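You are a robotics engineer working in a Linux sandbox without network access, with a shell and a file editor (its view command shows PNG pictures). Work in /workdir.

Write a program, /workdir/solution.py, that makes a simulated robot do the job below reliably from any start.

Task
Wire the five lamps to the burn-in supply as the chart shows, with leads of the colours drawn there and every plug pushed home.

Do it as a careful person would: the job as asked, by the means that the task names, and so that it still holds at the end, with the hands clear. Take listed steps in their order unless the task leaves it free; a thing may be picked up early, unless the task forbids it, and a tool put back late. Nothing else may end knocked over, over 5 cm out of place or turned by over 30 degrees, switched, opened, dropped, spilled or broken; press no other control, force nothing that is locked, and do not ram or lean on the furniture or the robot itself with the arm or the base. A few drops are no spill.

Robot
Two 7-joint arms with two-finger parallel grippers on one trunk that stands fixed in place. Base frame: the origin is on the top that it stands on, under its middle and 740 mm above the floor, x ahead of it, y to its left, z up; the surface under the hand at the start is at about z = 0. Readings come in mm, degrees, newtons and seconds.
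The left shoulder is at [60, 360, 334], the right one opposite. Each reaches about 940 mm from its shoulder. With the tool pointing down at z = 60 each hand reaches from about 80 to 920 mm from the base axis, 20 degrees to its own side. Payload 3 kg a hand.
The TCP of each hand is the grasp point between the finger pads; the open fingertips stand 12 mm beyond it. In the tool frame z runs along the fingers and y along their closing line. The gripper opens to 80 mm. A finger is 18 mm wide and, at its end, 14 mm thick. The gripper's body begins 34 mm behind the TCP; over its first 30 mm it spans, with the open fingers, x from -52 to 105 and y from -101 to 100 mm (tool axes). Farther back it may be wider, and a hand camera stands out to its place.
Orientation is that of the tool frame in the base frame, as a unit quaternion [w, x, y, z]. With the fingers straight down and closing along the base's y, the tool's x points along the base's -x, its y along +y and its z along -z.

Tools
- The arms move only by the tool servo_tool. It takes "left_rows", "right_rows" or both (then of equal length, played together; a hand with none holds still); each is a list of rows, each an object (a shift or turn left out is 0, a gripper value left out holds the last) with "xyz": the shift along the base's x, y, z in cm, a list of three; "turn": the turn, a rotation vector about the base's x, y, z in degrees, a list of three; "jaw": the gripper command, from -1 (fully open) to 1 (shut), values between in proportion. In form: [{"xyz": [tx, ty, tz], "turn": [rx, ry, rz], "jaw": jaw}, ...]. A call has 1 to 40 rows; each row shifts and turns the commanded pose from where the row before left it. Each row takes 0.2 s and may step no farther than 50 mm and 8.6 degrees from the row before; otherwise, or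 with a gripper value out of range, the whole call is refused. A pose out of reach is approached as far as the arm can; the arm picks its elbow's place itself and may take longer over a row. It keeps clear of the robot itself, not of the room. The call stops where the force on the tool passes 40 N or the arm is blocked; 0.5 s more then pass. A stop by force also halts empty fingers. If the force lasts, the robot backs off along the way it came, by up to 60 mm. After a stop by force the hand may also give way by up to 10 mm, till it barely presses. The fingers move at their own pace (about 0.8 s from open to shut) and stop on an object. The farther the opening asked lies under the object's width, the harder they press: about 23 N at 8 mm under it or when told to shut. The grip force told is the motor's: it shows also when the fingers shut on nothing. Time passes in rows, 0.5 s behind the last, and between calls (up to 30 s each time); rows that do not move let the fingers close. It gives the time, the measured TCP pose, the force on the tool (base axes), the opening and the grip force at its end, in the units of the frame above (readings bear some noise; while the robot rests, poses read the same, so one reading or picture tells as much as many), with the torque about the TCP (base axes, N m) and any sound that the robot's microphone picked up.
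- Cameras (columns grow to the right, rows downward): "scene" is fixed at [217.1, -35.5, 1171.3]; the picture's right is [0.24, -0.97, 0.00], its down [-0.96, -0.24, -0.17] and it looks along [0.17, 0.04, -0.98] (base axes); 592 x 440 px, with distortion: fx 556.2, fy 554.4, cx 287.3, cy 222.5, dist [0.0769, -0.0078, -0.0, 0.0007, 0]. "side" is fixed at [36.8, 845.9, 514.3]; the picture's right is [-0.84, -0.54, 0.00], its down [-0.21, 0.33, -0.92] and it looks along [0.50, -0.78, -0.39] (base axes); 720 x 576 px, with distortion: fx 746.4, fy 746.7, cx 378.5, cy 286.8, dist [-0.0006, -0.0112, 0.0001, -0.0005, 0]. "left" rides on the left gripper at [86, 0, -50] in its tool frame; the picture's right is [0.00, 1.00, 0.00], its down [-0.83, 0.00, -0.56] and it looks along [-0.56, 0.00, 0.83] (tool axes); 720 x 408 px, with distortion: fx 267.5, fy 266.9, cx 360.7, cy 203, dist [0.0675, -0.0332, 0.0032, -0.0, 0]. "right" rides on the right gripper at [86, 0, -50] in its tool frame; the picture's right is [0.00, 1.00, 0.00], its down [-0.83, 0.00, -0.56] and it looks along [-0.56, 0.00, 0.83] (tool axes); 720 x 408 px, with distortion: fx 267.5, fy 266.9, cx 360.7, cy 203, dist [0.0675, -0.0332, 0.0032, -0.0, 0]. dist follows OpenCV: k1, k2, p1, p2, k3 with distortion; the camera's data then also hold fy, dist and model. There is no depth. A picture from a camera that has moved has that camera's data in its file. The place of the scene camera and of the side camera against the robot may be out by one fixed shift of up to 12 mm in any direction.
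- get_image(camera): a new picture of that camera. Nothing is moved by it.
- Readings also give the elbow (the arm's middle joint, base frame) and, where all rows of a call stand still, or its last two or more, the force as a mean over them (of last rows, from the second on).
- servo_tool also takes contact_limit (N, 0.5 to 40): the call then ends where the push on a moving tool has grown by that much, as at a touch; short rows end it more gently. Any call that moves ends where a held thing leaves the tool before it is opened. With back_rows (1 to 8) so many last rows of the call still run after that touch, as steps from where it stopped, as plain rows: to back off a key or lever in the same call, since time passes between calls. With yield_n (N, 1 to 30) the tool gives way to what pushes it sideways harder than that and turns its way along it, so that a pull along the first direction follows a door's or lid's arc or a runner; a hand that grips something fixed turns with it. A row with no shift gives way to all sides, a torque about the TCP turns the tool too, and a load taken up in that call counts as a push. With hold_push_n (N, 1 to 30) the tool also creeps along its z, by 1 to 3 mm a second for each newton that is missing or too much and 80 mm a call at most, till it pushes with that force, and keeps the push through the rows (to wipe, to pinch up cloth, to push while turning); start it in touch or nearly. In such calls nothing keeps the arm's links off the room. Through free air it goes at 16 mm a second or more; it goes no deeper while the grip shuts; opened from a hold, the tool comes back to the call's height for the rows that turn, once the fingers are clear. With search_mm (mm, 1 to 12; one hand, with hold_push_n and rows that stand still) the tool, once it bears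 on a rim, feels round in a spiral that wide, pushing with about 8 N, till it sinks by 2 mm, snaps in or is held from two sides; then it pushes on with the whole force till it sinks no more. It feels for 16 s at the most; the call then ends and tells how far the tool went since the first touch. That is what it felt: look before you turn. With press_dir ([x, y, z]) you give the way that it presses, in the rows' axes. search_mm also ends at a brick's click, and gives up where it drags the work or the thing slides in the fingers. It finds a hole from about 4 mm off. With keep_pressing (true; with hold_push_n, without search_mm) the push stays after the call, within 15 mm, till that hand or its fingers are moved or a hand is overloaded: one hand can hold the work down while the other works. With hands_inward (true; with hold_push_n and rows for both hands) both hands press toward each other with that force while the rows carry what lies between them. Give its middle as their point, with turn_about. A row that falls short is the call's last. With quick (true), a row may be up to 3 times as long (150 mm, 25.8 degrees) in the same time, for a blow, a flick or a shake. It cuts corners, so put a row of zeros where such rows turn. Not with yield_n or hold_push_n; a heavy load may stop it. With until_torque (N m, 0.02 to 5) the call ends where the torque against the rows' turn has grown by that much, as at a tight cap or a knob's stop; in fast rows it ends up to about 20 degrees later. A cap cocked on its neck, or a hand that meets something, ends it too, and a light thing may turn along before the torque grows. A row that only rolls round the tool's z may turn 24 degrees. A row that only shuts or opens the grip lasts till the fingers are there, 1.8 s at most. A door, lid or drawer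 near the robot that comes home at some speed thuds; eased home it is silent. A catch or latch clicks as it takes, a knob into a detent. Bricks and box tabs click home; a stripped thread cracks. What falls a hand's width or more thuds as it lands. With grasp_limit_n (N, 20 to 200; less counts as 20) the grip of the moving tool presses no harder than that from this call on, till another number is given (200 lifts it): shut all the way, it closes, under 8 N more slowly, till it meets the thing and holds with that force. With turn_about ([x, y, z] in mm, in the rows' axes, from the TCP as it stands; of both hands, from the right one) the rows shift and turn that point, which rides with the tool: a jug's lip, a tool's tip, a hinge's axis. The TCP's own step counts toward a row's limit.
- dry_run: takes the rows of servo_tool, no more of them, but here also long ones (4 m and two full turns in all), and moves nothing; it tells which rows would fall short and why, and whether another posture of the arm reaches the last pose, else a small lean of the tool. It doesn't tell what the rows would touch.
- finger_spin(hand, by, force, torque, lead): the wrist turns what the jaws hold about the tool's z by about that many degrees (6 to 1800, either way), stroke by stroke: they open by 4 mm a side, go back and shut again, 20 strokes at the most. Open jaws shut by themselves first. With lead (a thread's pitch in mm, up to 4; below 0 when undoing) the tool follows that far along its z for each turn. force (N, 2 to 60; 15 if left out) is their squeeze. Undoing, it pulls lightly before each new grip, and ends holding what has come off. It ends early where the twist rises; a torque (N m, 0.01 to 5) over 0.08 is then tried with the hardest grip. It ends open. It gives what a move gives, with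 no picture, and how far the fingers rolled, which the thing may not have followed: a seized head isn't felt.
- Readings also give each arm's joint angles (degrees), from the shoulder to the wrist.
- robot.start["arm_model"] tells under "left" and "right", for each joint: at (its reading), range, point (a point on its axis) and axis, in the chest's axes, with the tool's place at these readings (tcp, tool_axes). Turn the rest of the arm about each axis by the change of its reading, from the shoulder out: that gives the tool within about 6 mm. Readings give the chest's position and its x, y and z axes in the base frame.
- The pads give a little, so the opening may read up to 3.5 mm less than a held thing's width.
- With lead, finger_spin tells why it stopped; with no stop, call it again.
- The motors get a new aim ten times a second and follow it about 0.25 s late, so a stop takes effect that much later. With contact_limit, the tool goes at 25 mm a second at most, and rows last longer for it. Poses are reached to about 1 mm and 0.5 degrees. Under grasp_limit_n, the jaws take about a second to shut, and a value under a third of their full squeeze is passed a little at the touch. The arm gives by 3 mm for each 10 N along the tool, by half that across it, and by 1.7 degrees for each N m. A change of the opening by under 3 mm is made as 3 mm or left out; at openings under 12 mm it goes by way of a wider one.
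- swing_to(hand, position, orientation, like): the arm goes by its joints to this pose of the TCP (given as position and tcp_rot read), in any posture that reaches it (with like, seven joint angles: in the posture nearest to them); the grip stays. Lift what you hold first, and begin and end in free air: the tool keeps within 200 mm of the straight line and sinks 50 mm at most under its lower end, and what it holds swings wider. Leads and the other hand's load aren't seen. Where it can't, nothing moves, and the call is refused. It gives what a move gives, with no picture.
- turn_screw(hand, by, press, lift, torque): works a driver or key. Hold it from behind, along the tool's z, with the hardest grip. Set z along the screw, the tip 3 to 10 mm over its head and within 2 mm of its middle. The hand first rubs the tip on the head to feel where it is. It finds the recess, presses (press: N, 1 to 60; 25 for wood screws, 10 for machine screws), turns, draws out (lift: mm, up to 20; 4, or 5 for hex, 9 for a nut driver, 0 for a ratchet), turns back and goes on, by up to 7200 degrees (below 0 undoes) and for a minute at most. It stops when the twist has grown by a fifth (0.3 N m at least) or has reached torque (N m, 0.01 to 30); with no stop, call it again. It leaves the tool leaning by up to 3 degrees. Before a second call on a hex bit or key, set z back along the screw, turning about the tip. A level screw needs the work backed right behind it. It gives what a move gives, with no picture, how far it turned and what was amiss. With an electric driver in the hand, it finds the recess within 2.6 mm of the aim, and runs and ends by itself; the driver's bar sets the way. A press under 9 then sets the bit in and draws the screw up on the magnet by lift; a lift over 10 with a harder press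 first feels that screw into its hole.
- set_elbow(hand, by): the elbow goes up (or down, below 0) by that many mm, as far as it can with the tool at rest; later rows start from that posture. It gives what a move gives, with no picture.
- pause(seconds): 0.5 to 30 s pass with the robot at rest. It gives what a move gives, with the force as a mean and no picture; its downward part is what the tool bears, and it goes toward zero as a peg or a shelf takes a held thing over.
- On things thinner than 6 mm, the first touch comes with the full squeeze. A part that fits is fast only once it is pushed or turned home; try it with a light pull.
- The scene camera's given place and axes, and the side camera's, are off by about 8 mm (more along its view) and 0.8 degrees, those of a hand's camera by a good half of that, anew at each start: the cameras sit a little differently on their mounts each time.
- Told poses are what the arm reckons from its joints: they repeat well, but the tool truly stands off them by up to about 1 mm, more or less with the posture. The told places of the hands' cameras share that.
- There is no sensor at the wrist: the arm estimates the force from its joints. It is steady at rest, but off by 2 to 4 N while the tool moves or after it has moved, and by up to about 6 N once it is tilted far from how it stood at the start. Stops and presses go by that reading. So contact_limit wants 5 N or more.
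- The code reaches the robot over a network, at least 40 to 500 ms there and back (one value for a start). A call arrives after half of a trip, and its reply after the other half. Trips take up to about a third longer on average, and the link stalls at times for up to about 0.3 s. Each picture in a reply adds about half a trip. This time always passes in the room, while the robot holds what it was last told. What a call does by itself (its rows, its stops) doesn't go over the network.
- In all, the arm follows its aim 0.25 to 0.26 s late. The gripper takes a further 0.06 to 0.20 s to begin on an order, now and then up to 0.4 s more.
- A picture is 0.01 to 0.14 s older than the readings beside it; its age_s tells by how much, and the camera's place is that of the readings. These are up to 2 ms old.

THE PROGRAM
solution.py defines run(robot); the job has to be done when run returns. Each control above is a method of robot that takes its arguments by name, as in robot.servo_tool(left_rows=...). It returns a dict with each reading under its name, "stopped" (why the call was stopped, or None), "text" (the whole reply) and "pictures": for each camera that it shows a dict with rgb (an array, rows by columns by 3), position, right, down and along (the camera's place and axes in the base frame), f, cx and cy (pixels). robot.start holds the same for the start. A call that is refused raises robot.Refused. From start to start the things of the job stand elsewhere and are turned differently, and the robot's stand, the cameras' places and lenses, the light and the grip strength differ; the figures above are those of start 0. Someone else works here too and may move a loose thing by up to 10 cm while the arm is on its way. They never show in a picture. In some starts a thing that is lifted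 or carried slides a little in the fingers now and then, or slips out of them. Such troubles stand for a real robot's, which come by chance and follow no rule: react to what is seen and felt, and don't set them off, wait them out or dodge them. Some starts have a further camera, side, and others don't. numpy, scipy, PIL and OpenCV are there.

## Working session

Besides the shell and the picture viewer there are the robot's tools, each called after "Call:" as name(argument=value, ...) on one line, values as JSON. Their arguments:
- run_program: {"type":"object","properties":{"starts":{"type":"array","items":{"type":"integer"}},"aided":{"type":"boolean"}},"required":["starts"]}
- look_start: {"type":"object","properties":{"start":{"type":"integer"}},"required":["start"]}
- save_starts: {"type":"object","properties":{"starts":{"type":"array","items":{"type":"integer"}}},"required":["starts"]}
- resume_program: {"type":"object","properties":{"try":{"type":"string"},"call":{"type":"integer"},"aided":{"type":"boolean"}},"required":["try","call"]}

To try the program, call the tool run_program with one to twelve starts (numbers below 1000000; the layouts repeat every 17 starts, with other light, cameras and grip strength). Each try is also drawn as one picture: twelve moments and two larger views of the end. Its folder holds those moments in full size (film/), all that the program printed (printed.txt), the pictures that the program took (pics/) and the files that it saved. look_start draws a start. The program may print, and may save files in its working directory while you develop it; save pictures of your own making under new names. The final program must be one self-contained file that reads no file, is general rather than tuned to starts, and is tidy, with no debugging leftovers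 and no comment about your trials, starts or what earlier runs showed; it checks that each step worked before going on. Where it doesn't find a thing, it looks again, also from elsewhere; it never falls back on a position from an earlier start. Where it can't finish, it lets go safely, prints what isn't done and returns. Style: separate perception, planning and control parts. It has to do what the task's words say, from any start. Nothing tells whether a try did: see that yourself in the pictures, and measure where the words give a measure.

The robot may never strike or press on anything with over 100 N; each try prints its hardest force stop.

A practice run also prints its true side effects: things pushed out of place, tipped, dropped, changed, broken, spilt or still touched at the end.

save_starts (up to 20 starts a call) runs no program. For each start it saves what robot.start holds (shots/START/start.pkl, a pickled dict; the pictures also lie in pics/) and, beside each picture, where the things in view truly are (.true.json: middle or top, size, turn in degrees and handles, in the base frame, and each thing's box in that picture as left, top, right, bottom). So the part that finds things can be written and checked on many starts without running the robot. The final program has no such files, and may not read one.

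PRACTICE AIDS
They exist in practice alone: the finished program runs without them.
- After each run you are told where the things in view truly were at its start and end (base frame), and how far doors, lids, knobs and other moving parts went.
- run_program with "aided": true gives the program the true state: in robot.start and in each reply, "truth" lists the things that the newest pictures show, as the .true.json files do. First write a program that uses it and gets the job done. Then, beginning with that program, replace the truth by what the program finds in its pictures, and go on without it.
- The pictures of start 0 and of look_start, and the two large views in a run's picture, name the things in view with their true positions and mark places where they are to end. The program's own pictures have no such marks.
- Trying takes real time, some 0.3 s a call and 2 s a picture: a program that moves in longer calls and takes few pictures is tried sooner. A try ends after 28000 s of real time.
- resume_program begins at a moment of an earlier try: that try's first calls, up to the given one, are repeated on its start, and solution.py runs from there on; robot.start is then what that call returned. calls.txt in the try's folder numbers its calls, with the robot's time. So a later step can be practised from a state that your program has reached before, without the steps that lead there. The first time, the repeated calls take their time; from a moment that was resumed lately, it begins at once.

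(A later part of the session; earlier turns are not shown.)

```bash
cd /workdir; cat src/00_head.py; cat src/13_leads.py
```

```text
"""Wire the five lamps to the burn-in supply as the chart shows.

The chart is read and the supply is located with the hands' cameras. Then, over and over, the table is mapped, a plug
is chosen, grasped after a second look from close by, and pressed into its socket till it is heard to snap in.
A lead whose plugs cannot be grasped is first laid out afresh. At the end all ten plugs are checked.

Lengths are in mm, angles in degrees and forces in newtons, in the robot's base frame unless said otherwise.
"""
import re
from collections import Counter, namedtuple
from contextlib import suppress
from heapq import merge
from itertools import chain, islice, product

import cv2
import numpy as np
from scipy.ndimage import map_coordinates
from scipy.optimize import least_squares, minimize
from scipy.spatial import ConvexHull, cKDTree
from scipy.spatial.transform import Rotation

UP, NOWHERE = np.array([0.0, 0.0, 1.0]), np.zeros((0, 3))

# The robot.
HANDS = ("left", "right")
SIDE = {"left": 1, "right": -1}
SHOULDER, WRIST = np.array([60.0, 360.0, 334.0]), 210.0
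FINGERS_DOWN = np.diag([-1.0, 1.0, -1.0])
FINGERTIP_FROM_CAMERA = np.array([0.0, 28.0, 94.0])

# The supply and its lamps, in its own frame: from the foot of its front face's middle, x into the face.
SOCKET_PITCH, SOCKET_RADIUS = 65.0, 7.0
SOCKETS = {
    "supply": np.array([[0.0, SOCKET_PITCH * (2 - i), 40.0] for i in range(5)]),
    "lamp": np.array([[80.0, SOCKET_PITCH * (2 - i), 98.0] for i in range(5)]),
}
LENS_X, LENS_Z, LENS_RADIUS = 109.0, 132.0, 19.0
TABLE_HALF_WIDTH, TABLE_BEHIND_SUPPLY = 740.0, 275.0

# The chart: its lean, the pitch of its columns, and how far up its face the lamps' tiles and the lines' ends are.
CHART_LEAN, CHART_PITCH, CHART_TILES = np.radians(28.0), 66.7, 229.0
CHART_STUBS = {"lamp": 191.0, "supply": 86.0}

# The leads. Hues and saturations are relative to the background; a plug's lengths count from its body's middle.
COLOURS = ("red", "orange", "green", "blue", "black")
HUES = np.array([0.0, -28.0, -145.0, 103.0])
EDGE_SATURATIONS = (0.55, 0.6, 0.36, 0.63)
PLUG_RADIUS, PLUG_FRONT, PLUG_BACK, PLUG_END, PIN = 7.0, 14.0, 12.0, 24.0, 10.0
CABLE_LENGTH, CABLE_RADIUS, SHADOW_WIDTH, TRACE_STEP = 400.0, 2.0, 6.0, 6.0

# Holds: how the fingers are set, what they read with a plug or a cable between them, and what a hold may cost.
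GRASP_OPENING, GRASP_HEIGHT, GRASP_BEHIND = 28.0, 14.5, 2.0
PINCH_PITCHES = (0.0, -15.0, 18.0, 32.0)
PLUG_WIDTHS, CABLE_WIDTHS = (12.0, 14.9), (0.7, 4.4)
FAIR_GRASP, WORST_GRASP, MOVING_COST = 4.0, 6.5, 2.0

# Ways: their heights, and their distances from things, from the other arm's shoulder and from the supply.
LOOK_HEIGHT, TOW_HEIGHT, INSPECTION_HEIGHT, OVER_LAMPS, TRAVEL_HEIGHT = 110.0, 110.0, 160.0, 180.0, 320.0
HANG_HEIGHT, HANG_BEHIND, HOIST = 440.0, 55.0, 140.0
CABLE_DROP, CABLE_RECOIL = 88.0, 42.0
CLEARANCE, STAND_OFF = 4.0, 26.0
LOW_BERTH, HIGH_BERTH, SUPPLY_BERTH = 275.0, 330.0, (-40.0, 200.0)

SNAG_FORCE, PUSH_FORCE, HOME_GAP = 12.0, 22.0, 0.8
MOST_STEPS = 60


# ----------------------------------------------------------------------------------------------------------------------
# Geometry
# ----------------------------------------------------------------------------------------------------------------------


def other(hand):
    return HANDS[1 - HANDS.index(hand)]


def turn(axis, degrees):
    """The matrix of a turn about "y" or "z"."""
    c, s = np.cos(np.radians(degrees)), np.sin(np.radians(degrees))
    return np.array([[c, -s, 0], [s, c, 0], [0, 0, 1]] if axis == "z" else [[c, 0, s], [0, 1, 0], [-s, 0, c]])


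def heading(yaw):
    return np.array([np.cos(np.radians(yaw)), np.sin(np.radians(yaw)), 0.0])


def bearing(vector):
    return float(np.degrees(np.arctan2(vector[1], vector[0])))


def wrap(degrees):
    return (degrees + 180.0) % 360.0 - 180.0


class Frame:
    """A frame standing on the table: an origin and a turn about the vertical."""

    def __init__(self, x, y, yaw):
        self.origin, self.yaw = np.array([x, y, 0.0]), yaw
        self.axes = turn("z", yaw)

    def world(self, points):
        return np.asarray(points, float) @ self.axes.T + self.origin

    def local(self, points):
        return (np.asarray(points, float) - self.origin) @ self.axes


class Pose(namedtuple("Pose", "xyz yaw pitch", defaults=(0.0, 0.0))):
    """A hand's pose. With no yaw and pitch, the fingers point down and close along y."""

    @property
    def axes(self):
        return turn("z", self.yaw) @ turn("y", self.pitch) @ FINGERS_DOWN

    def shifted(self, shift):
        return self._replace(xyz=np.asarray(self.xyz, float) + shift)

    def at_height(self, z):
        return self._replace(xyz=np.array([self.xyz[0], self.xyz[1], z]))


def pose_at(x, y, z, yaw=0.0, pitch=0.0):
    return Pose(np.array([x, y, z], float), yaw, pitch)


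def lattice(xs, ys, zs):
    return np.array(list(product(xs, ys, zs)), float)


def box(low, high):
    return lattice(*zip(low, high))


def line(start, end, pitch=12.0):
    return np.linspace(start, end, int(np.linalg.norm(end - start) / pitch) + 2)


def grid(origin, u_axis, v_axis, u_values, v_values):
    """Points of a plane; rows run along u, columns along v."""
    return (np.asarray(origin, float) + np.asarray(u_values)[:, None, None] * u_axis
            + np.asarray(v_values)[None, :, None] * v_axis)


def thinned(points, cell=2.0):
    """One of the points for each cell of the table."""
    return points[np.unique(np.round(points[:, :2] / cell), axis=0, return_index=True)[1]]


class Solid:
    """A convex obstacle."""

    def __init__(self, corners):
        planes = np.unique(ConvexHull(corners).equations.round(5), axis=0).astype(np.float32)
        self.normals, self.offsets = planes[:, :3], planes[:, 3]

    def clearance(self, points):
        return (np.asarray(points, np.float32) @ self.normals.T + self.offsets).max(axis=-1)

    def hides(self, eye, points, margin):
        """Which of the points lie behind the solid, or in it, as seen from the eye."""
        enter, leave = np.zeros(points.shape[:-1]), np.ones(points.shape[:-1])
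        for normal, offset in zip(self.normals, self.offsets - margin):
            near, far = eye @ normal + offset, points @ normal + offset
            crossing = near / np.where(far == near, 1e-9, near - far)
            if near > 0:
                enter = np.maximum(enter, np.where(far < near, crossing, 2.0))
            else:
                leave = np.minimum(leave, np.where(far > near, crossing, 1.0))
        return enter <= leave


def supply_solids(supply):
    parts = [((0, -173, 0), (171, 173, 69)), ((79, -161, 69), (141, 161, 135)),
             ((17, -199, 0), (45, 199, 12)), ((125, -199, 0), (153, 199, 12))]
    return [Solid(supply.world(box(*part))) for part in parts]


def on_chart(along, up):
    """A point of the chart's face, in the chart's frame."""
    along, up = np.broadcast_arrays(along, up)
    return np.stack([up * np.sin(CHART_LEAN), along, up * np.cos(CHART_LEAN)], -1)


def chart_solid(chart):
    sides = np.array([-178.0, 246.0])
    foot, top = on_chart(sides, 0.0), on_chart(sides, 303.0)
    return Solid(chart.world(np.vstack([foot, top, foot + [195, 0, 0]])))


WORK_AREA = Solid(box((-20, -640, 0), (640, 640, 100)))
ROBOT_SOLIDS = [Solid(box((-90, -70, 0), (70, 70, 600)))] + [
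    Solid(box((-100, 360 * side - 105, 0), (140, 360 * side + 100, 400))) for side in (1, -1)]


Plug = namedtuple("Plug", "colour xyz yaw score")


def plug_template(sight):
    """Points round a plug, in the level plane of its axis, and weights: positive on its outline's inside."""
    along, across = np.meshgrid(np.arange(-35.5, 26.0), np.arange(-15.5, 16.0))
    points = np.stack([along, across, 0 * along], -1).reshape(-1, 3)
    ray = points[:, None] + np.linspace(-7, 7, 15)[:, None] * sight / sight[2]
    x, r = ray[..., 0], np.hypot(ray[..., 1], ray[..., 2])
    body = np.maximum(r - PLUG_RADIUS, np.maximum(x - PLUG_FRONT, -PLUG_BACK - x))
    tail = np.maximum(r - np.interp(x, [-PLUG_END - 1, -PLUG_END, -PLUG_BACK], [2.0, 2.7, 4.2]), x)
    outside = np.minimum(body, tail).min(axis=1)
    weights = np.clip(-outside, -1, 1)[outside < 4]
    return points[outside < 4], weights / weights[weights > 0].sum()


PLUG_FROM_ABOVE = plug_template(UP)


class TableMap:
    """What one picture shows of the leads, as a top-down map with a layer for each colour."""

    def __init__(self, view, low, high, step, solids, height=PLUG_RADIUS):
        self.eye, self.low, self.step = view.position, np.asarray(low[:2], float), step
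        self.points = grid([0, 0, height], heading(0), heading(90),
                           np.arange(low[0], high[0], step), np.arange(low[1], high[1], step))
        self.seen = view.shows(self.points) & (view.project(self.points)[..., 1] < view.finger_row)
        for solid in solids:
            self.seen[self.seen] = ~solid.hides(view.position, self.points[self.seen], 3.0)
        rgb = view.sample(self.points)
        ratio = rgb / np.maximum(np.median(rgb[self.seen], axis=0), 1) if self.seen.any() else np.ones_like(rgb)
        ratio = cv2.GaussianBlur(ratio, None, 0.6)
        saturation = np.ptp(ratio, axis=-1) / (ratio.mean(axis=-1) + 0.1)
        hue = nearest_hue(ratio)
        self.layers = {colour: np.clip(1.2 * saturation / level - 0.7, 0, 1) * (hue == index) * self.seen
                       for index, (colour, level) in enumerate(zip(COLOURS, EDGE_SATURATIONS))}
        light = ratio.max(axis=-1)
        disc = cv2.getStructuringElement(cv2.MORPH_ELLIPSE, (2 * int(15 / step) + 1,) * 2)
        around = cv2.dilate(np.minimum(light, 1.1) * self.seen, disc)
        around = cv2.erode(np.where(self.seen, around, 9).astype(np.float32), disc)
        shade, plain = light / np.maximum(around, 0.15), np.clip(1 - 2 * sum(self.layers.values()), 0, 1) * self.seen
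        self.layers["black"] = np.clip((0.72 - shade) / 0.32, 0, 1) * plain
        self.shadowless = {**self.layers, "black": np.clip((0.56 - shade) / 0.2, 0, 1) * plain}
        self.soft = {colour: cv2.GaussianBlur(layer, None, 1.5 / step) for colour, layer in self.layers.items()}
        self.thick = {colour: cv2.GaussianBlur(layer, None, 4.0 / step) for colour, layer in self.layers.items()}

    def values(self, image, points):
        """What one of the map's images holds at the points."""
        cells = (np.asarray(points)[..., :2] - self.low) / self.step
        return map_coordinates(image, np.moveaxis(cells, -1, 0), order=1)

    def marks(self, colour):
        """The places that show this colour."""
        return self.points[self.layers[colour] > (0.65 if colour == "black" else 0.3)]

    def plugs(self, colour):
        """The plugs of this colour."""
        thick, found = self.thick[colour].copy(), []
        for _ in range(6):
            if thick.max() < 0.6:
                break
            place = self.points[np.unravel_index(thick.argmax(), thick.shape)]
            plug = self.fit_plug(colour, place)
            thick[np.linalg.norm(self.points - place, axis=-1) < 12] = 0
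            if plug.score > 0.66 and all(np.linalg.norm(plug.xyz - other.xyz) > 10 for other in found):
                found.append(plug)
                thick[np.linalg.norm(self.points - plug.xyz, axis=-1) < 22] = 0
        return found

    def fit_plug(self, colour, place):
        """The plug whose outline best fits what shows round a place."""
        def misfit(values, template):
            return -self.values(self.shadowless[colour], Frame(*values).world(template[0])) @ template[1]

        starts = [np.r_[(place + shift * heading(yaw))[:2], yaw]
                  for yaw in range(-180, 180, 15) for shift in (-7, 0, 7)]
        best, fits = min(starts, key=lambda values: misfit(values, PLUG_FROM_ABOVE)), []
        for guess in (best, best + [0, 0, 180]):
            template = plug_template((place - self.eye) @ turn("z", guess[2]))
            simplex = guess + np.vstack([np.zeros(3), np.diag([3, 3, 6])])
            fits.append(minimize(misfit, guess, args=(template,), method="Nelder-Mead",
                                 options={"initial_simplex": simplex, "xatol": 0.1, "fatol": 1e-3}))
        fit = min(fits, key=lambda fit: fit.fun)
        return Plug(colour, np.r_[fit.x[:2], place[2]], wrap(fit.x[2]), -fit.fun)


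def socket_map(view, supply):
    """A map of the plane in which the supply's plugs lie."""
    corners = supply.world(box((-90, -200, 0), (-4, 200, 0)))
    return TableMap(view, corners.min(axis=0), corners.max(axis=0), 0.5, [], SOCKETS["supply"][0, 2])


def stand_out(maps, supply, socket, colour):
    """How far a plug stands out of its socket, told by where its body's flanks end; None if they don't show.

    Its own cable, where that passes over it, makes it look longer, so only the shortest readings count.
    """
    backs, gaps = np.arange(-6.0, 12.0, 0.1), []
    for table, side in product(maps, (1, -1)):
        _, across, height = supply.local(table.eye) - socket
        flank = side * (PLUG_RADIUS - 1.3) * np.hypot(across, height) / height
        strip = supply.world(socket + lattice(-2 * PLUG_FRONT - backs, (flank,), (0,)))
        own = table.values(table.layers[colour], strip)
        gap = backs[np.argmax(own < 0.5)]
        near = backs < gap + 1.5
        hidden = max(table.values(table.shadowless[lead], strip[near]).max() for lead in COLOURS if lead != colour)
        if abs(across) < height and hidden < 0.5 and gap > -3 and own[near].min() < 0.2:
            gaps.append(gap)
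    return float(np.median([gap for gap in gaps if gap < min(gaps) + 2.5])) if len(gaps) > 1 else None
```

```bash
cd /workdir; cat src/20_plan.py
```

```text
# ----------------------------------------------------------------------------------------------------------------------
# Planning
# ----------------------------------------------------------------------------------------------------------------------


class Hold(namedtuple("Hold", "colour hand pose opening cost place yaw plug ahead", defaults=(0.0,))):
    """A hand's hold on what lies at a place, along a yaw: a plug, or a cable with the nearer plug so far ahead."""


class Task(namedtuple("Task", "cost hold way connects spot", defaults=(False, None))):
    """A hold and a way to carry it: to the table, or to a socket, laying the lead's other plug on a spot."""


VARIANTS = sorted((abs(aside) / 20 + abs(skew) / 15, aside, skew)
                  for aside in (0, 8, -8, 16, -16, 25, -25) for skew in (0, 12, -12, 24, -24))
HAND_POINTS = np.vstack([
    lattice(np.linspace(-30, 30, 5), np.linspace(-101, 101, 17), (-34,)),
    lattice((-30, 30), np.linspace(-101, 101, 7), (-70, -135)),
    lattice((-52,), np.linspace(-40, 40, 9), (-36, -70, -110)),
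    lattice((55, 80, 105), (-18, 18), (-34, -70)),
    [70 * heading(yaw) - z * UP for yaw in range(0, 360, 45) for z in (170, 250)]])


def hand_clearance(poses, solids, opening=GRASP_OPENING):
    """For each pose, how far the hand stays from the solids."""
    half = opening / 2
    shape = np.vstack([HAND_POINTS, lattice((-9, 9), (-half - 14, -half, half, half + 14), (11, -8)),
                       lattice((-11, 11), (-half - 26, half + 26), (-22,))])
    points = np.array([shape @ pose.axes.T + pose.xyz for pose in poses]).reshape(-1, len(shape), 3)
    return np.min([solid.clearance(points).min(axis=1) for solid in solids], axis=0)


def from_shoulder(hand, pose):
    """Range, bearing and height of the wrist from the shoulder."""
    offset = pose.xyz - WRIST * pose.axes[:, 2] - SHOULDER * [1, SIDE[hand], 1]
    return np.hypot(*offset[:2]), bearing(offset), offset[2]


def wound(hand, pose):
    """The same pose, with its yaw counted the way round that this wrist can turn."""
    azimuth = from_shoulder(hand, pose)[1]
    return pose._replace(yaw=azimuth + SIDE[hand] * (wrap(SIDE[hand] * (pose.yaw - azimuth) + 45) - 45))


def reach_margin(hand, pose):
    """Roughly by how many mm a pose, and the way down to it, lie within the arm's range."""
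    distance, azimuth, height = from_shoulder(hand, pose)
    twist = SIDE[hand] * (wound(hand, pose).yaw - azimuth)
    folded = np.hypot(max(distance - 88, 0), max(height, 0)) - 192
    stretched = 700 - np.hypot(distance - 88, max(abs(height), 150))
    across = np.interp(distance, [450, 650], [85, 72]) + SIDE[hand] * azimuth
    return min(folded, distance - 200, stretched, 2 * (twist + 200), 2 * (105 - twist), 8 * across,
               4 * (95 - abs(azimuth)))


def aloof(hand, pose, berth):
    """The pose, pushed away from the other arm's shoulder if it lies nearer to it than the berth."""
    away = (pose.xyz - SHOULDER * [1, -SIDE[hand], 1]) * [1, 1, 0]
    return pose.shifted(away * (berth / np.linalg.norm(away) - 1)) if np.linalg.norm(away) < berth else pose


def arc(hand, start, goal):
    """Poses from start to goal that go round the shoulders and not across them."""
    shoulder = SHOULDER * [1, SIDE[hand], 0]
    first, last = (np.array([np.hypot(*(pose.xyz - shoulder)[:2]), bearing(pose.xyz - shoulder), pose.xyz[2],
                             pose.yaw, pose.pitch]) for pose in (start, goal))
    count = int(max(np.linalg.norm(goal.xyz - start.xyz) / 110, abs(goal.yaw - start.yaw) / 31)) + 1
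    between = [Pose(shoulder + distance * heading(azimuth) + z * UP, yaw, pitch)
               for distance, azimuth, z, yaw, pitch in np.linspace(first, last, count + 1)[1:-1]]
    return [aloof(hand, pose, LOW_BERTH) for pose in between] + [goal]


def ascent(hand, pose, height):
    """Poses that rise from a pose to a height, bearing away from the other arm's shoulder near the top."""
    clear, z = aloof(hand, pose, HIGH_BERTH), pose.xyz[2]
    if clear is pose or height <= OVER_LAMPS:
        return [pose.at_height(height)]
    return [pose.at_height(max(OVER_LAMPS, z)), clear.at_height(max(OVER_LAMPS + 60, z)), clear.at_height(height)]


def hoist(hand, pose, height):
    """Poses that lift a whole lead to a height, and on till others that hang on it fall off."""
    rise = ascent(hand, pose, height)
    inward = -heading(from_shoulder(hand, rise[-1])[1])
    tops = [rise[-1].shifted(HOIST * UP + shift * inward) for shift in range(0, 201, 20)]
    return rise + [top for top in tops if reach_margin(hand, top) > 20][:1]


def retraced(way, place):
    """The poses of a way that come before a place on it, the last one first."""
    gaps = [np.linalg.norm(line(start.xyz, goal.xyz) - place, axis=1).min() for start, goal in zip(way, way[1:])]
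    return way[int(np.argmin(gaps or [0]))::-1]


def crowding(pose, opening, marks, beyond=16.0):
    """How many marks lie where the fingers would close, or so far beyond their inner faces."""
    local = Frame(*pose.xyz[:2], pose.yaw).local(marks)
    return int(((np.abs(local[:, 0]) < 13) & (np.abs(local[:, 1]) < opening / 2 + beyond)).sum())


def grasp_pose(xyz, yaw):
    """The pose in which the fingers stand round a plug that lies at a place."""
    return Pose(np.r_[(xyz - GRASP_BEHIND * heading(yaw))[:2], GRASP_HEIGHT], yaw)


def pinch_pose(xyz, yaw, pitch):
    """The pose in which the fingers' lowest edge stands just over the table at a place."""
    tip = np.array([-8.0 * np.sign(pitch), 0.0, 12.0])
    return Pose(np.r_[xyz[:2], 1.0] - Pose(xyz, yaw, pitch).axes @ tip, yaw, pitch)


def comfort_of(ease):
    """The worth of a place for a plug that the hand can take by so many mm. A plug lands up to 25 mm off its aim."""
    return 2 * np.minimum(ease, 40) + 3 * np.minimum(ease - 25, 0)


def outline(plug):
    """Points along both sides of a plug."""
    along = line(plug.xyz - PLUG_BACK * heading(plug.yaw), plug.xyz + 20 * heading(plug.yaw), 3.0)
    return np.vstack([along + side * heading(plug.yaw + 90) for side in (-5, 5)])


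def bend_side(scene, plug):
    """1 where the lead bends round to the plug's left, -1 where to its right."""
    local = Frame(*plug.xyz[:2], plug.yaw).local(scene.cable_of(plug))
    steps = np.diff(local[:, :2], axis=0)
    if len(steps) < 40:
        return np.sign(np.median(Frame(*plug.xyz[:2], plug.yaw).local(scene.marks[plug.colour])[:, 1]))
    return -np.sign(np.sum(wrap(np.diff([bearing(step) for step in steps]))[20:45]))


class Planner:
    """Chooses what to take hold of and where to put it."""

    def __init__(self, supplies, chart, wiring):
        self.supplies, self.wiring = supplies, wiring
        self.supply = supplies["left"]
        self.fixed = supply_solids(self.supply) + [chart_solid(chart)] + ROBOT_SOLIDS
        self.in_socket = {end: Solid(self.supply.world(self.socket(*end) + box((-42, -9, -9), (0, 9, 9))))
                          for end in product(COLOURS, SOCKETS)}
        self.plugged = []       # the ends that are home, as (colour, row), in the order they went in
        self.failures = []      # the holds that went wrong
        self.used_spots = []    # where leads were laid, as (colour, place)
        self.on_top = None      # the lead that was moved last
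        self.stuck = []         # the leads that are being freed

    def socket(self, colour, row):
        return SOCKETS[row][self.wiring[colour][row]]

    def solids(self):
        return self.fixed + [self.in_socket[end] for end in self.plugged]

    def next_row(self, colour):
        return "lamp" if (colour, "supply") in self.plugged else "supply"

    def undone(self):
        return [colour for colour in COLOURS if any((colour, row) not in self.plugged for row in SOCKETS)]

    def blockers(self, colour):
        """The other leads whose supply sockets are still empty and lie under this one's finished loop."""
        first, last = sorted(self.wiring[colour].values())
        return [lead for lead in COLOURS if lead != colour and (lead, "supply") not in self.plugged
                and first <= self.wiring[lead]["supply"] <= last]

    def waits(self, colour):
        """0 if a lead could be wired straight through, 1 if it would wait for others that can, else 2."""
        filled, blockers = {colour}, self.blockers(colour)
        for _ in COLOURS:
            filled |= {lead for lead in COLOURS if filled.issuperset(self.blockers(lead))}
        return bool(blockers) + (not filled.issuperset(blockers))

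    def begun(self):
        """The leads that have one end plugged in."""
        return [colour for colour in self.undone() if self.anchor(colour) is not None]

    def awaited(self):
        """The leads that those which are begun have to wait for, directly or not."""
        leads = set(self.begun())
        for _ in COLOURS:
            leads |= {lead for colour in leads for lead in self.blockers(colour)}
        return [colour for colour in COLOURS if colour in leads and colour not in self.begun()]

    def wanted(self, any_lead=False):
        """The leads to choose from now.

        A lamp's cable would hang in the way of the supply sockets under it, so these are filled first.
        Apart from that, a lead that is begun is finished before others are.
        """
        ready = [colour for colour in self.begun() if self.next_row(colour) == "supply" or not self.blockers(colour)]
        free = [colour for colour in self.undone() if colour not in self.begun()]
        stuck = [colour for colour in self.undone() if colour in self.stuck]
        return stuck or ready or (free if any_lead else self.awaited() or free)

    def delay(self, scene, colour):
        """The cost of doing this lead before the others. Leads that lie waiting get tangled, so few should."""
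        if colour in self.begun():
            return -6.0 * (colour == self.on_top)
        x, y, _ = self.supply.local(scene.marks[colour]).T
        in_the_way = np.sum((x > -170) & (x < 0) & (np.abs(y) < 215)) > 60
        crossed = scene.touches(colour, [lead for lead in self.undone() if lead != colour], 6.0)
        aside = bool(self.begun()) and colour not in self.awaited()
        waiting = self.waits(colour) * (1.5 + 3 * bool(self.begun()) + 1.5 * crossed)
        return waiting + 5 * aside - 6 * in_the_way - 4 * (colour == self.on_top)

    def to_unplug(self, scene):
        """The end to pull out where no lead can be taken, or None: the last one laid over them, then their own."""
        def reluctance(end):
            hold = self.seated_hold(*end)
            return self.bad_luck(hold.hand, hold.place), hold.colour not in self.stuck

        leads = self.wanted()
        ends = [(colour, row) for colour, row in reversed(self.plugged)
                if (row == "lamp" or (colour, "lamp") not in self.plugged)
                and (colour in leads or scene.touches(colour, leads, 25.0))]
        return min(ends, key=reluctance, default=None)

    def anchor(self, colour):
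        """Where the cable leaves the lead's plugged end, or None."""
        for row in SOCKETS:
            if (colour, row) in self.plugged:
                return self.supply.world(self.socket(colour, row) - [PLUG_FRONT + PLUG_END, 0, 0])
        return None

    def seat(self, hand, colour, back=0.0, up=0.0, row=None):
        """The hand's pose with a plug of the lead home, the next one if no row is given; or so far back and up."""
        offset = [-PLUG_FRONT - GRASP_BEHIND - back, 0, GRASP_HEIGHT - PLUG_RADIUS + up]
        supply = self.supplies[hand]
        return Pose(supply.world(self.socket(colour, row or self.next_row(colour)) + offset), supply.yaw)

    def seated_hold(self, colour, row):
        """A hold on a plug that is in its socket."""
        hand = max(HANDS, key=lambda hand: reach_margin(hand, self.seat(hand, colour, STAND_OFF, row=row)))
        pose = self.seat(hand, colour, back=4.0, row=row)
        return Hold(colour, hand, pose, GRASP_OPENING, 0.0, pose.xyz, pose.yaw, Plug(colour, pose.xyz, pose.yaw, 1.0))

    def hands_for(self, colour):
        """The hands that reach the lead's next socket."""
        return [hand for hand in HANDS if reach_margin(hand, self.seat(hand, colour, STAND_OFF)) > 0]

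    def lookouts(self, hand, front, wide):
        """Poses from which a hand surveys its side of the table, each with the corners of the patch that it maps."""
        (x, y, _), side = self.supply.origin, SIDE[hand]
        stops = [(pose_at(x - 60, y, 380, 0, 25), (60, x + 60), 0, 420)] if front else []
        stops.append((pose_at(x + 50, y + 350 * side, 380, -90 * side, 20), (100, 730), 390, 240))
        if wide:
            stops.append((pose_at(x + 260, y + 250 * side, 380, 0, 25), (x, 780), 250, 300))
            stops.append((pose_at(x + 50, y + 560 * side, 380, -90 * side, 25), (60, 730), 570, 160))
        return [(pose, (near, y + out * side - half), (far, y + out * side + half))
                for pose, (near, far), out, half in stops]

    def inspection(self, hand):
        """Poses from which a hand sees the supply's plugs from above and close by."""
        supply = self.supplies[hand]
        return [Pose(supply.world([46 + 18 * (-1) ** count, SIDE[hand] * y, INSPECTION_HEIGHT]), supply.yaw, 10)
                for count, y in enumerate(range(-150, 151, 50))]

    def inspector(self):
        """The hand that reaches these poses better."""
        return max(HANDS, key=lambda hand: min(reach_margin(hand, pose) for pose in self.inspection(hand)))

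    def bad_luck(self, hand, place):
        """How often a hold near this place has failed."""
        return sum((1.0 if hand == hold.hand else 0.5) for hold in self.failures
                   if np.linalg.norm((hold.place - place)[:2]) < 15)

    def elusive(self, colour):
        """Whether most of the last holds that failed were on this lead."""
        return sum(hold.colour == colour for hold in self.failures[-3:]) >= 2

    def times_laid(self, colour, spot):
        """How often this lead has been laid near a spot before."""
        return sum(lead == colour and np.linalg.norm(spot - old) < 100 for lead, old in self.used_spots)

    def ease(self, poses, hands, opening=GRASP_OPENING):
        """For each pose, by roughly how many mm the best of the hands can take it."""
        reach = [max(reach_margin(hand, pose) for hand in hands) for pose in poses]
        return np.minimum(reach, hand_clearance(poses, self.solids(), opening) - CLEARANCE)

    def hold_at(self, scene, colour, hand, square, place, plug=None, exact=False):
        """The best hold on what lies at a place, or None.

        Where the square pose has no room, wide-open fingers come down askew or off to a side, and turn it or draw it
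        along as they shut. A cable that they would catch together with a plug makes that hold a poor one.
        """
        solids, best = self.solids(), None
        if reach_margin(hand, square) < -30 or hand_clearance([square], solids)[0] < -35:
            return None
        bodies = np.vstack([NOWHERE] + [outline(neighbour) for neighbour in scene.plugs if neighbour is not plug])
        own = scene.marks[colour]
        marks = np.vstack([scene.others(colour), own[np.abs(Frame(*place[:2], square.yaw).local(own)[:, 1]) > 12]])
        for cost, aside, skew in VARIANTS:
            if best and best.cost < cost or exact and cost > 1.25:
                break
            yaw = square.yaw + skew
            pose = wound(hand, square._replace(yaw=yaw).shifted(aside * heading(yaw + 90)))
            opening = min(GRASP_OPENING + 2 * abs(aside) + abs(skew) / 3, 79)
            reach = reach_margin(hand, pose)
            if reach < 0 or crowding(pose, opening, bodies):
                continue
            room = hand_clearance([pose], solids, opening)[0] - CLEARANCE
            if room > 0:
                clutter = crowding(pose, opening, marks)
                catches = crowding(pose, opening, marks, 6.0) > 15
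                cost += min(clutter / 5, 3) + 2 * catches if plug else clutter / 3
                cost += max(0, 1 - reach / 50) + max(0, 0.5 - room / 20)
                if not best or cost < best.cost:
                    best = Hold(colour, hand, pose, opening, cost, place, square.yaw, plug)
        return best and best._replace(cost=best.cost + 3 * self.bad_luck(hand, place))

    def grasp(self, scene, plug, hand, exact):
        """The best hold on a plug, or None. One that is to push the plug home has to be exact."""
        hold = self.hold_at(scene, plug.colour, hand, grasp_pose(plug.xyz, plug.yaw), plug.xyz, plug, exact)
        return hold and hold._replace(cost=hold.cost + 4 * (1 - plug.score))

    def pinch(self, scene, colour, hand, near, yaw, pitch):
        """The best hold on a lead's cable where it passes nearest to a place, or None."""
        piece = scene.piece(colour, near)
        if not piece:
            return None
        middle, along, blur = piece
        hold = self.hold_at(scene, colour, hand, pinch_pose(middle, yaw + wrap(2 * (along - yaw)) / 2, pitch), middle)
        return hold and hold._replace(cost=hold.cost + 1 + abs(pitch) / 25 + 4 * max(0, blur - 0.15))

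    def grasps(self, scene, colour):
        """Holds on a lead's loose plugs that the same hand can then push home, the best first."""
        free, holds = self.anchor(colour) is None, []
        for plug in scene.plugs_of(colour)[:2 if free else 1]:
            against_bend = free and bend_side(scene, plug) * self.socket(colour, "supply")[1] < 0
            options = [self.grasp(scene, plug, hand, True) for hand in self.hands_for(colour)]
            holds += [hold._replace(cost=hold.cost + 0.5 * against_bend) for hold in options if hold]
        return sorted(holds, key=lambda hold: hold.cost)

    def free_lane(self, lane):
        """Whether a lead can lie along these points: on the open table and clear of what stands on it."""
        points = lane * [1, 1, 0] + PLUG_RADIUS * UP
        return (on_open_table(self.supply, points, 60.0).all() and WORK_AREA.clearance(points).max() < 0
                and min(solid.clearance(points).min() for solid in self.fixed) > 20)

    def hanging_pose(self, spot):
        """The hand's pose that hangs a lead's free plug over a spot."""
        return Pose(np.r_[spot[:2] + HANG_BEHIND * heading(self.supply.yaw)[:2], HANG_HEIGHT], self.supply.yaw)

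    def parking(self, scene, hold):
        """A few costs and spots for the free plug of a lead whose other one goes to the supply, the best first.

        The cable is laid nearly taut, as a slack one curls up and draws the plug back.
        """
        socket = self.socket(hold.colour, "supply") * [0, 1, 0] + PLUG_RADIUS * UP
        tail, front = self.supply.world(socket + [[-38, 0, 0], [-120, 0, 0]])
        marks, side = cKDTree(scene.others(hold.colour)), bend_side(scene, hold.plug)
        plugs = scene.other_plugs(hold.colour)
        loose = scene.tree(colour for colour in self.undone() if colour != hold.colour)
        loops = scene.tree(colour for colour in COLOURS if colour not in self.undone())
        blockers = [self.socket(lead, "supply")[1] - socket[1] for lead in self.blockers(hold.colour)]
        ranked = []
        for angle, length in product(np.arange(60.0, 301.0, 2.5), np.arange(240.0, 341.0, 25.0)):
            spot = tail + length * heading(self.supply.yaw + angle)
            lane, way = line(spot, front), heading(bearing(spot - front))
            if reach_margin(hold.hand, self.hanging_pose(spot)) < 0 or not self.free_lane(lane):
                continue
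            landings = [grasp_pose(spot - short * way - 14 * self.supply.axes[:, 0], bearing(way))
                        for short in (10, 28, 46)]
            comfort = comfort_of(self.ease(landings, HANDS)).mean()
            room = np.minimum(marks.query([pose.xyz for pose in landings])[0], 60)
            natural, used = side * np.sin(np.radians(angle)) > 0, self.times_laid(hold.colour, spot)
            covers, tangles = loose.query(lane)[0].min() < 15, np.sum(loops.query(lane)[0] < 30)
            passes = sum(offset * np.sin(np.radians(angle)) > 0 for offset in blockers)
            worth = (comfort + room.mean() + min(plugs.query(lane)[0].min(), 50) + 10 * natural + 0.5 * length
                     - 60 * used - (180 if blockers else 15) * covers - 6 * tangles - 30 * passes
                     - 25 * np.sum(room[:2] < 20))
            ranked.append((max(0, 340 - worth) / 60 - worth / 1000, spot))
        return sorted(ranked, key=lambda pair: pair[0])[:16:4]

    def round_supply(self, hand, start, goal):
        """Poses from start to goal that lead a hanging lead past the supply's front and not over it."""
        ends, poses = self.supply.local([start.xyz, goal.xyz]), []
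        for y in np.array([-1.0, 1.0]) * np.sign(ends[1, 1] - ends[0, 1]) * SUPPLY_BERTH[1]:
            part = (y - ends[0, 1]) / (ends[1, 1] - ends[0, 1] or np.inf)
            x, _, z = ends[0] + part * (ends[1] - ends[0])
            if 0 < part < 1 and x > SUPPLY_BERTH[0]:
                corner = self.supply.world([SUPPLY_BERTH[0], y, min(z, HANG_HEIGHT)])
                poses.append(Pose(corner, start.yaw + part * (goal.yaw - start.yaw), start.pitch))
        stops = [start, *(pose for pose in poses if reach_margin(hand, pose) > 0), goal]
        return [pose for leg in zip(stops, stops[1:]) for pose in arc(hand, *leg)]

    def carry_way(self, hold, spot):
        """Poses that bring a held plug over its socket, laying the other one on the spot, if any, on the way."""
        hand, over = hold.hand, self.seat(hold.hand, hold.colour, STAND_OFF, 60)
        if spot is None:
            top = hold.pose.at_height(130)
            return [top, *self.round_supply(hand, top, over)]
        rise, hanging = hoist(hand, hold.pose, HANG_HEIGHT), self.hanging_pose(spot)
        down = hanging.at_height(HANG_HEIGHT - 80)
        return [*rise, *self.round_supply(hand, rise[-1], hanging), down, *arc(hand, down, over)]

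    def connections(self, scene, colour, worst):
        """Tasks that take a plug of this lead to its socket, the best first."""
        tasks = []
        for hold in (hold for hold in self.grasps(scene, colour) if hold.cost < worst):
            spots = (self.parking(scene, hold) or [(4.0, None)]) if self.anchor(colour) is None else [(0.0, None)]
            for cost, spot in spots:
                way, seat = self.carry_way(hold, spot), self.seat(hold.hand, colour, STAND_OFF)
                if hand_clearance(way, self.fixed).min() > 0:
                    tasks.append(Task(hold.cost + cost, hold, [*way, seat], True, spot))
        return sorted(tasks, key=lambda task: task.cost)

    def handles(self, scene, colour):
        """Holds by which a lead can be laid elsewhere: on a loose plug, or on the cable near one."""
        free = self.anchor(colour) is None
        holds = [self.grasp(scene, plug, hand, False)
                 for plug in scene.plugs_of(colour)[:2 if free else 1] for hand in HANDS]
        for piece in filter(None, (scene.piece(colour, place) for place in thinned(scene.marks[colour], 16.0))):
            middle, yaw, _ = piece
            length, yaw = min((scene.length_to_plug(colour, middle, way), way) for way in (yaw, yaw + 180))
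            doubt = length > CABLE_LENGTH * 0.6
            if length < 45 or length > 160 and not free:
                continue
            for hand, sign, pitch in product(HANDS, (1, -1), PINCH_PITCHES):
                hold = self.pinch(scene, colour, hand, middle, yaw + 90 - 90 * sign, pitch)
                if hold:
                    holds.append(hold._replace(ahead=sign * (60.0 if doubt else length),
                                               cost=hold.cost + (3 if doubt else length / 100)))
        return sorted(filter(None, holds), key=lambda hold: hold.cost)

    def landings(self, scene, colour):
        """Poses in which a loose plug of this lead would lie well to be grasped, each with its worth."""
        anchor = self.anchor(colour)
        if anchor is None:
            poses = [pose_at(x, y, PLUG_RADIUS, yaw) for x in range(200, 551, 50)
                     for y in range(-600, 601, 50) for yaw in range(-180, 180, 30)]
            roots = [pose.xyz - 300 * heading(pose.yaw) for pose in poses]
        else:
            tail = anchor * [1, 1, 0] + PLUG_RADIUS * UP
            front = self.supply.world([-120, self.supply.local(tail)[1], PLUG_RADIUS])
            spots = [tail + length * heading(self.supply.yaw + angle)
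                     for angle in range(60, 301, 10) for length in (320, 280, 240)]
            poses, roots = [Pose(spot, bearing(spot - front)) for spot in spots], [front] * len(spots)
        ease = self.ease([grasp_pose(pose.xyz, pose.yaw) for pose in poses], self.hands_for(colour))
        marks, plugs, found = cKDTree(scene.others(colour)), scene.other_plugs(colour), []
        for pose, root, margin in zip(poses, roots, ease):
            lane = line(pose.xyz, root)
            if margin > 0 and scene.seen(pose.xyz[None])[0] and self.free_lane(lane):
                gaps = marks.query(lane)[0]
                found.append((comfort_of(margin) + 1.5 * min(gaps[0], 50) + min(plugs.query(lane)[0].min(), 40)
                              - 2 * (gaps < 15).sum() - 50 * (gaps[0] < 25) - 40 * self.times_laid(colour, pose.xyz)
                              + 0.3 * min(0, 480 - np.abs(lane[:, 1]).max()), pose))
        return found

    def laying_way(self, hold, start, landing):
        """Poses that lift a hold and lay the lead out so that its nearer plug comes down at the landing; or none."""
        hand, slack, way = hold.hand, abs(hold.ahead), heading(landing.yaw)
        place = landing.xyz - max(slack - CABLE_RECOIL, 0) * way
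        yaw = landing.yaw + 180 * (hold.ahead < 0)
        goal = wound(hand, pose_at(*place[:2], hold.pose.xyz[2] + 1, yaw, hold.pose.pitch))
        dangling = goal.shifted(0.9 * max(slack - 60, 0) * way + max(slack, 40) * UP)
        anchor = self.anchor(hold.colour)
        if anchor is None:
            height = max(HANG_HEIGHT - slack, dangling.xyz[2])
            over = dangling.shifted(-0.8 * (height - dangling.xyz[2]) * way).at_height(height)
        else:
            over = dangling.at_height(max(dangling.xyz[2], TOW_HEIGHT))
        if min(reach_margin(hand, pose) for pose in (over, dangling, goal)) < 10:
            return []
        rise = (hoist if anchor is None else ascent)(hand, start, over.xyz[2])
        poses = [*rise, *self.round_supply(hand, rise[-1], over), *arc(hand, over, dangling), goal]
        if anchor is not None:
            tether = max(CABLE_LENGTH - slack - 20, np.linalg.norm(start.xyz - anchor) + 15)
            if max(np.linalg.norm(pose.xyz - anchor) for pose in poses) > tether:
                return []
        return poses if hand_clearance(poses[1:], self.solids()).min() > 0 else []

    def layings(self, hold, start, landings):
        """Landings with the ways to them, the best first."""
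        def worth(entry):
            value, pose = entry
            twist = wound(hold.hand, pose._replace(yaw=pose.yaw + 180 * (hold.ahead < 0))).yaw - start.yaw
            return value - 0.05 * np.linalg.norm(pose.xyz - start.xyz) - 0.15 * abs(twist)

        for entry in sorted(landings, key=worth, reverse=True):
            way = self.laying_way(hold, start, entry[1])
            if way:
                yield worth(entry), entry[1], way

    def moves(self, scene, colour, worst):
        """Tasks that lay this lead out afresh, the best first."""
        holds = [hold for hold in self.handles(scene, colour) if hold.cost < worst + 1]
        landings = self.landings(scene, colour) if holds else []
        for first in range(0, min(len(holds), 48), 12):
            options = [(25 * hold.cost - worth, Task(hold.cost + MOVING_COST, hold, way))
                       for hold in holds[first:first + 12]
                       for worth, _, way in islice(self.layings(hold, hold.pose, landings), 2)]
            yield from (task for _, task in sorted(options, key=lambda option: option[0]))

    def tasks(self, scene, leads, worst):
        """What can be done with these leads now, the most promising first."""
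        def ranked(colour):
            delay = self.delay(scene, colour)
            for task in chain(self.connections(scene, colour, worst), self.moves(scene, colour, worst)):
                yield task._replace(cost=task.cost + delay)

        return merge(*map(ranked, leads), key=lambda task: task.cost)
```

```bash
cd /workdir; cat src/30_arms.py src/14_scene.py src/10_view.py; ls; ls tries | tail -15; dev/lq.sh 051 200 | grep -n "" | sed -n 1,5p
```

```text
# ----------------------------------------------------------------------------------------------------------------------
# Control
# ----------------------------------------------------------------------------------------------------------------------


class Arms:
    """Moves the hands, keeps their commanded poses and takes their pictures."""

    def __init__(self, robot):
        self.robot = robot
        self.state = robot.start
        self.mounts = {hand: np.zeros(6) for hand in HANDS}
        self.aim, self.aim_axes = {}, {}
        self.heard = Counter()
        for hand in HANDS:
            self.adopt(hand)

    def position(self, hand):
        return np.array(self.state[hand + "_position"], float)

    def axes(self, hand):
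        w, x, y, z = self.state[hand + "_tcp_rot"]
        return Rotation.from_quat([x, y, z, w]).as_matrix()

    def opening(self, hand):
        return self.state[hand + "_gripper_width"]

    def force(self, hand):
        return np.linalg.norm(self.state[hand + "_contact_force"])

    def adopt(self, hand):
        """Take the measured pose as the commanded one."""
        axes = self.axes(hand)
        yaw, pitch, _ = Rotation.from_matrix(axes @ FINGERS_DOWN).as_euler("ZYX", degrees=True)
        self.aim[hand] = wound(hand, Pose(self.position(hand), yaw, pitch))
        self.aim_axes[hand] = axes

    def note(self, reply):
        """Keep a reply's readings, and count the plugs that were heard to snap in or pop out."""
        self.state = reply
        for report in reply["text"].splitlines():
            if report.startswith("heard"):
                self.heard.update(re.findall("snap|pop", report))

    def steps(self, hand, poses, stride, spin):
        """Rows through the poses, each with the pose at which it ends."""
        start, axes, steps = self.aim[hand], self.aim_axes[hand], []
        for goal in poses:
            shift = np.asarray(goal.xyz, float) - start.xyz
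            yaw, pitch = goal.yaw - start.yaw, goal.pitch - start.pitch
            count = int(np.ceil(max(np.linalg.norm(shift) / stride, np.hypot(yaw, pitch) / spin, 1e-6)))
            for part in np.arange(1, count + 1) / count:
                pose = Pose(start.xyz + part * shift, start.yaw + part * yaw, start.pitch + part * pitch)
                rotation = Rotation.from_matrix(pose.axes @ axes.T).as_rotvec(degrees=True)
                rows = int(np.linalg.norm(rotation) / (spin + 0.5)) + 1
                row = {"xyz": (shift / count / rows / 10).tolist(), "turn": (rotation / rows).tolist()}
                steps += [(row, pose)] * rows
                axes = pose.axes
            start = goal
        return steps

    def reaches(self, hand, rows):
        """Whether the arm could go through the rows. Ways too long to be tried out pass."""
        try:
            return "fall short" not in self.robot.dry_run(**{hand + "_rows": rows})["text"]
        except self.robot.Refused:
            return True

    def can(self, hand, *poses):
        """Whether the arm could go through the poses from where it is."""
        return self.reaches(hand, [row for row, _ in self.steps(hand, poses, 150.0, 32.0)[:40]])

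    def move(self, hand, *poses, opening=None, stride=40.0, spin=8.0, rest=1, **options):
        """Go through the poses. Tells whether the hand got there without being stopped."""
        steps = self.steps(hand, poses, stride, spin)
        steps += [({"xyz": [0, 0, 0]}, poses[-1] if poses else self.aim[hand])] * rest
        jaw = {} if opening is None else {"jaw": 1 - opening / 40.0}
        for first in range(0, len(steps), 40):
            batch = steps[first:first + 40]
            self.note(self.robot.servo_tool(**{hand + "_rows": [{**row, **jaw} for row, _ in batch]}, **options))
            goal, text = batch[-1][1], self.state["text"]
            if self.state["stopped"] or "out of reach" in text or "is now the measured" in text:
                self.adopt(hand)
                return False
            self.aim[hand], self.aim_axes[hand] = goal, goal.axes
        if np.linalg.norm(self.position(hand) - self.aim[hand].xyz) > 3 and self.force(hand) < 5:
            self.adopt(hand)
        return True

    def shut(self, hand):
        """Shut the fingers, in small steps at a plug's width so that they don't strike one that cannot give way."""
        widths = [width for width in (21.0, 17.5, 14.0) if width < self.opening(hand) - 3] + [0.0] * 4
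        self.note(self.robot.servo_tool(**{hand + "_rows": [{"jaw": 1 - width / 40.0} for width in widths]}))
        if self.state["stopped"]:
            self.adopt(hand)

    def press(self, hand, direction, force, *poses, **options):
        """Push with a force along a direction, while going through the poses."""
        self.move(hand, *poses, hold_push_n=force, press_dir=direction.tolist(), **options)
        self.adopt(hand)

    def shed(self, hand):
        """Raise the open hand upright and roll it to both sides, so that a cable lying over a finger slides off."""
        self.move(hand, *ascent(hand, self.aim[hand]._replace(pitch=0.0), TRAVEL_HEIGHT + 20), opening=80)
        rolls = [8.0] * 6 + [0.0] * 4 + [-8.0] * 12 + [0.0] * 4 + [8.0] * 6
        rows = [{"turn": (roll * heading(self.aim[hand].yaw)).tolist()} for roll in rolls]
        if self.reaches(hand, rows):
            self.note(self.robot.servo_tool(**{hand + "_rows": rows}))
            self.adopt(hand)

    def way_to(self, hand, goal):
        """Poses that lead up, over everything on the table and down to a goal."""
        start, goal = self.aim[hand], wound(hand, goal)
        up, down = (ascent(hand, pose, max(pose.xyz[2], TRAVEL_HEIGHT)) for pose in (start, goal))
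        return [*up, *arc(hand, up[-1], down[-1]), *down[-2::-1], goal]

    def travel(self, hand, goal, opening=None):
        """Take an empty hand to a pose; from a fresh posture if it falls short."""
        self.park(other(hand))
        if self.move(hand, *self.way_to(hand, goal), opening=opening):
            return True
        self.park(hand)
        return self.move(hand, *self.way_to(hand, goal), opening=opening)

    def park(self, hand):
        """Swing an arm out to its own side, elbow up."""
        side = SIDE[hand]
        place = Pose(np.array([170.0, 770.0 * side, 560.0]), 30.0 * side)
        if np.linalg.norm(self.aim[hand].xyz - place.xyz) < 10:
            return
        if self.aim[hand].xyz[2] < TRAVEL_HEIGHT + 10:
            self.move(hand, *ascent(hand, self.aim[hand], TRAVEL_HEIGHT + 20))
        x, y, z, w = Rotation.from_matrix(place.axes).as_quat()
        try:
            self.note(self.robot.swing_to(hand=hand, position=place.xyz.tolist(), orientation=[w, x, y, z],
                                          like=[-75, -25, 0, 110, 0, 95, -45]))
            self.adopt(hand)
        except self.robot.Refused:
            self.move(hand, *self.way_to(hand, place))

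    def raise_elbow(self, hand):
        with suppress(self.robot.Refused):
            self.note(self.robot.set_elbow(hand=hand, by=300))

    def look(self, hand):
        picture = self.robot.get_image(camera=hand)["pictures"][hand]
        return View(picture, self.mounts[hand])


def on_open_table(supply, points, margin=0.0):
    """Which of the points lie on the table, short of what is stored along its back."""
    x, y, _ = supply.local(points).T
    return (x < TABLE_BEHIND_SUPPLY) & (np.abs(y) < TABLE_HALF_WIDTH - margin)


class Scene:
    """The loose plugs and the cables that some maps show together."""

    def __init__(self, maps, supply):
        self.maps, self.plugs = maps, []
        for plug in sorted((plug for table in maps for colour in COLOURS for plug in table.plugs(colour)),
                           key=lambda plug: -plug.score):
            known = any(old.colour == plug.colour and np.linalg.norm(old.xyz - plug.xyz) <= 12 for old in self.plugs)
            if not known and on_open_table(supply, plug.xyz):
                self.plugs.append(plug)
        self.marks = {}
        for colour in COLOURS:
            marks = thinned(np.vstack([table.marks(colour) for table in maps]))
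            self.marks[colour] = marks[on_open_table(supply, marks)]
        coloured = cKDTree(np.vstack([self.marks[colour] for colour in COLOURS[:-1]]))
        x, y, _ = supply.local(self.marks["black"]).T
        power_cord = (x > 165) & (y > -450) & (y < 150)
        shadow = coloured.query(self.marks["black"])[0] <= SHADOW_WIDTH
        self.marks["black"] = self.marks["black"][~(power_cord | shadow)]

    def plugs_of(self, colour):
        return [plug for plug in self.plugs if plug.colour == colour][:2]

    def others(self, colour):
        """The marks of all leads but this one."""
        return np.vstack([self.marks[other] for other in COLOURS if other != colour])

    def other_plugs(self, colour):
        """The places of the other leads' plugs, ready for asking how far off they lie."""
        return cKDTree(np.vstack([NOWHERE] + [plug.xyz for plug in self.plugs if plug.colour != colour]))

    def tree(self, colours):
        """The marks of some leads, ready for asking how far off they lie."""
        return cKDTree(np.vstack([NOWHERE] + [self.marks[colour] for colour in colours]))

    def touches(self, colour, others, gap):
        """Whether a lead comes within a gap of some others."""
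        return bool(np.sum(self.tree(others).query(self.marks[colour])[0] < gap) > 3)

    def seen(self, points):
        """Which of the points show in some map."""
        return np.max([table.values(table.seen.astype(np.float32), points) for table in self.maps], axis=0) > 0.5

    def strength(self, colour, points):
        return np.max([table.values(table.soft[colour], points) for table in self.maps], axis=0)

    def trace(self, colour, start, yaw):
        """Points along a cable, TRACE_STEP apart, followed straight on through crossings."""
        bends, ahead = np.arange(-36.0, 37.0, 4.0), np.arange(2.0, 25.0, 2.0)
        weights = np.exp(-ahead / 12) / np.exp(-ahead / 12).sum()
        path = [np.asarray(start, float)]
        while len(path) < CABLE_LENGTH / TRACE_STEP:
            ways = np.array([heading(yaw + bend) for bend in bends])
            support = self.strength(colour, path[-1] + ways[:, None] * ahead[:, None]) @ weights
            best = (support * (1 - (bends / 70) ** 2)).argmax()
            if support[best] < 0.1:
                break
            yaw += bends[best]
            path.append(path[-1] + TRACE_STEP * ways[best])

    def cable_of(self, plug):
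        return self.trace(plug.colour, plug.xyz - PLUG_END * heading(plug.yaw), plug.yaw + 180)

    def piece(self, colour, near):
        """The middle and bearing of the cable where it passes a place, and how unlike a line it is there; or None."""
        marks = self.marks[colour]
        gaps = np.linalg.norm((marks - near)[:, :2], axis=1)
        if not len(marks) or gaps.min() > 25:
            return None
        piece = marks[np.linalg.norm(marks - marks[gaps.argmin()], axis=1) < 12]
        if len(piece) < 8:
            return None
        spread, axes = np.linalg.eigh(np.cov(piece[:, :2].T))
        return piece.mean(axis=0), bearing(axes[:, 1]), spread[0] / spread[1]

    def length_to_plug(self, colour, start, yaw):
        """How far it is along a cable to the middle of a plug; infinite where none shows."""
        path = self.trace(colour, start, yaw)
        thick = np.max([table.values(table.thick[colour], path) for table in self.maps], axis=0) > 0.74
        return thick.argmax() * TRACE_STEP + PLUG_RADIUS if thick.any() else np.inf


# ----------------------------------------------------------------------------------------------------------------------
# Perception
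# ----------------------------------------------------------------------------------------------------------------------


class View:
    """A picture with its camera, whose told place is corrected by the mount: a shift and a rotation vector."""

    def __init__(self, picture, mount=np.zeros(6)):
        self.picture = picture
        self.rgb = picture["rgb"]
        told = np.array([picture["right"], picture["down"], picture["along"]], float).T
        self.position = np.asarray(picture["position"], float) + told @ mount[:3]
        self.axes = told @ Rotation.from_rotvec(mount[3:], degrees=True).as_matrix()
        self.focal = np.array([picture["f"], picture.get("fy", picture["f"])], float)
        self.centre = np.array([picture["cx"], picture["cy"]], float)
        self.dist = np.asarray(picture.get("dist", np.zeros(5)), float)
        self.finger_row = self.project(picture["position"] + told @ FINGERTIP_FROM_CAMERA)[1] - 4

    def project(self, points):
        """Pixels of base-frame points; far outside the picture for points out of view."""
        seen = (np.asarray(points, float) - self.position) @ self.axes
        depth = np.maximum(seen[..., 2], 1e-3)
        x, y = seen[..., 0] / depth, seen[..., 1] / depth
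        k1, k2, p1, p2, k3 = self.dist
        r2 = np.minimum(x * x + y * y, 3.0)
        gain = 1 + r2 * (k1 + r2 * (k2 + r2 * k3))
        bent = np.stack([x * gain + 2 * p1 * x * y + p2 * (r2 + 2 * x * x),
                         y * gain + p1 * (r2 + 2 * y * y) + 2 * p2 * x * y], -1)
        bent = np.where((r2 < 3.0)[..., None], bent, 10.0)
        return bent * self.focal + self.centre

    def shows(self, points, border=3):
        """Which of the points lie within the picture."""
        pixels = self.project(points)
        size = np.array(self.rgb.shape[1::-1])
        return np.all((pixels > border) & (pixels < size - 1 - border), axis=-1)

    def sample(self, points, image=None):
        """Values of the picture, or of an image like it, at a 2-D array of points."""
        image = self.rgb.astype(np.float32) if image is None else image
        pixels = self.project(points).astype(np.float32)
        return cv2.remap(image, pixels[..., 0], pixels[..., 1], cv2.INTER_LINEAR)


def ring_match(image, step, radius, band):
    """Correlation at each pixel with a disc's rim, bright inside."""
    half = int(np.ceil((radius + band) / step))
    r = np.hypot(*np.mgrid[-half:half + 1, -half:half + 1]) * step
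    ring = (np.abs(r - radius) <= band).astype(np.float32)
    ring /= ring.sum()
    shape = np.clip((radius - r) / (0.5 * band) + 0.5, 0, 1)
    shape = (shape - (shape * ring).sum())
    kernel = (shape * ring / np.sqrt((shape ** 2 * ring).sum())).astype(np.float32)
    mean = cv2.filter2D(image, -1, ring)
    spread = np.sqrt(np.maximum(cv2.filter2D(image * image, -1, ring) - mean * mean, 0) + 9.0)
    return cv2.filter2D(image, -1, kernel) / spread


dev
pics
runs
shots
solution.py
src
start0
vls: cannot access 'tries': No such file or directory
grep: /workdir/runs/051/log.txt: No such file or directory
grep: /workdir/runs/051/log.txt: No such file or directory
```

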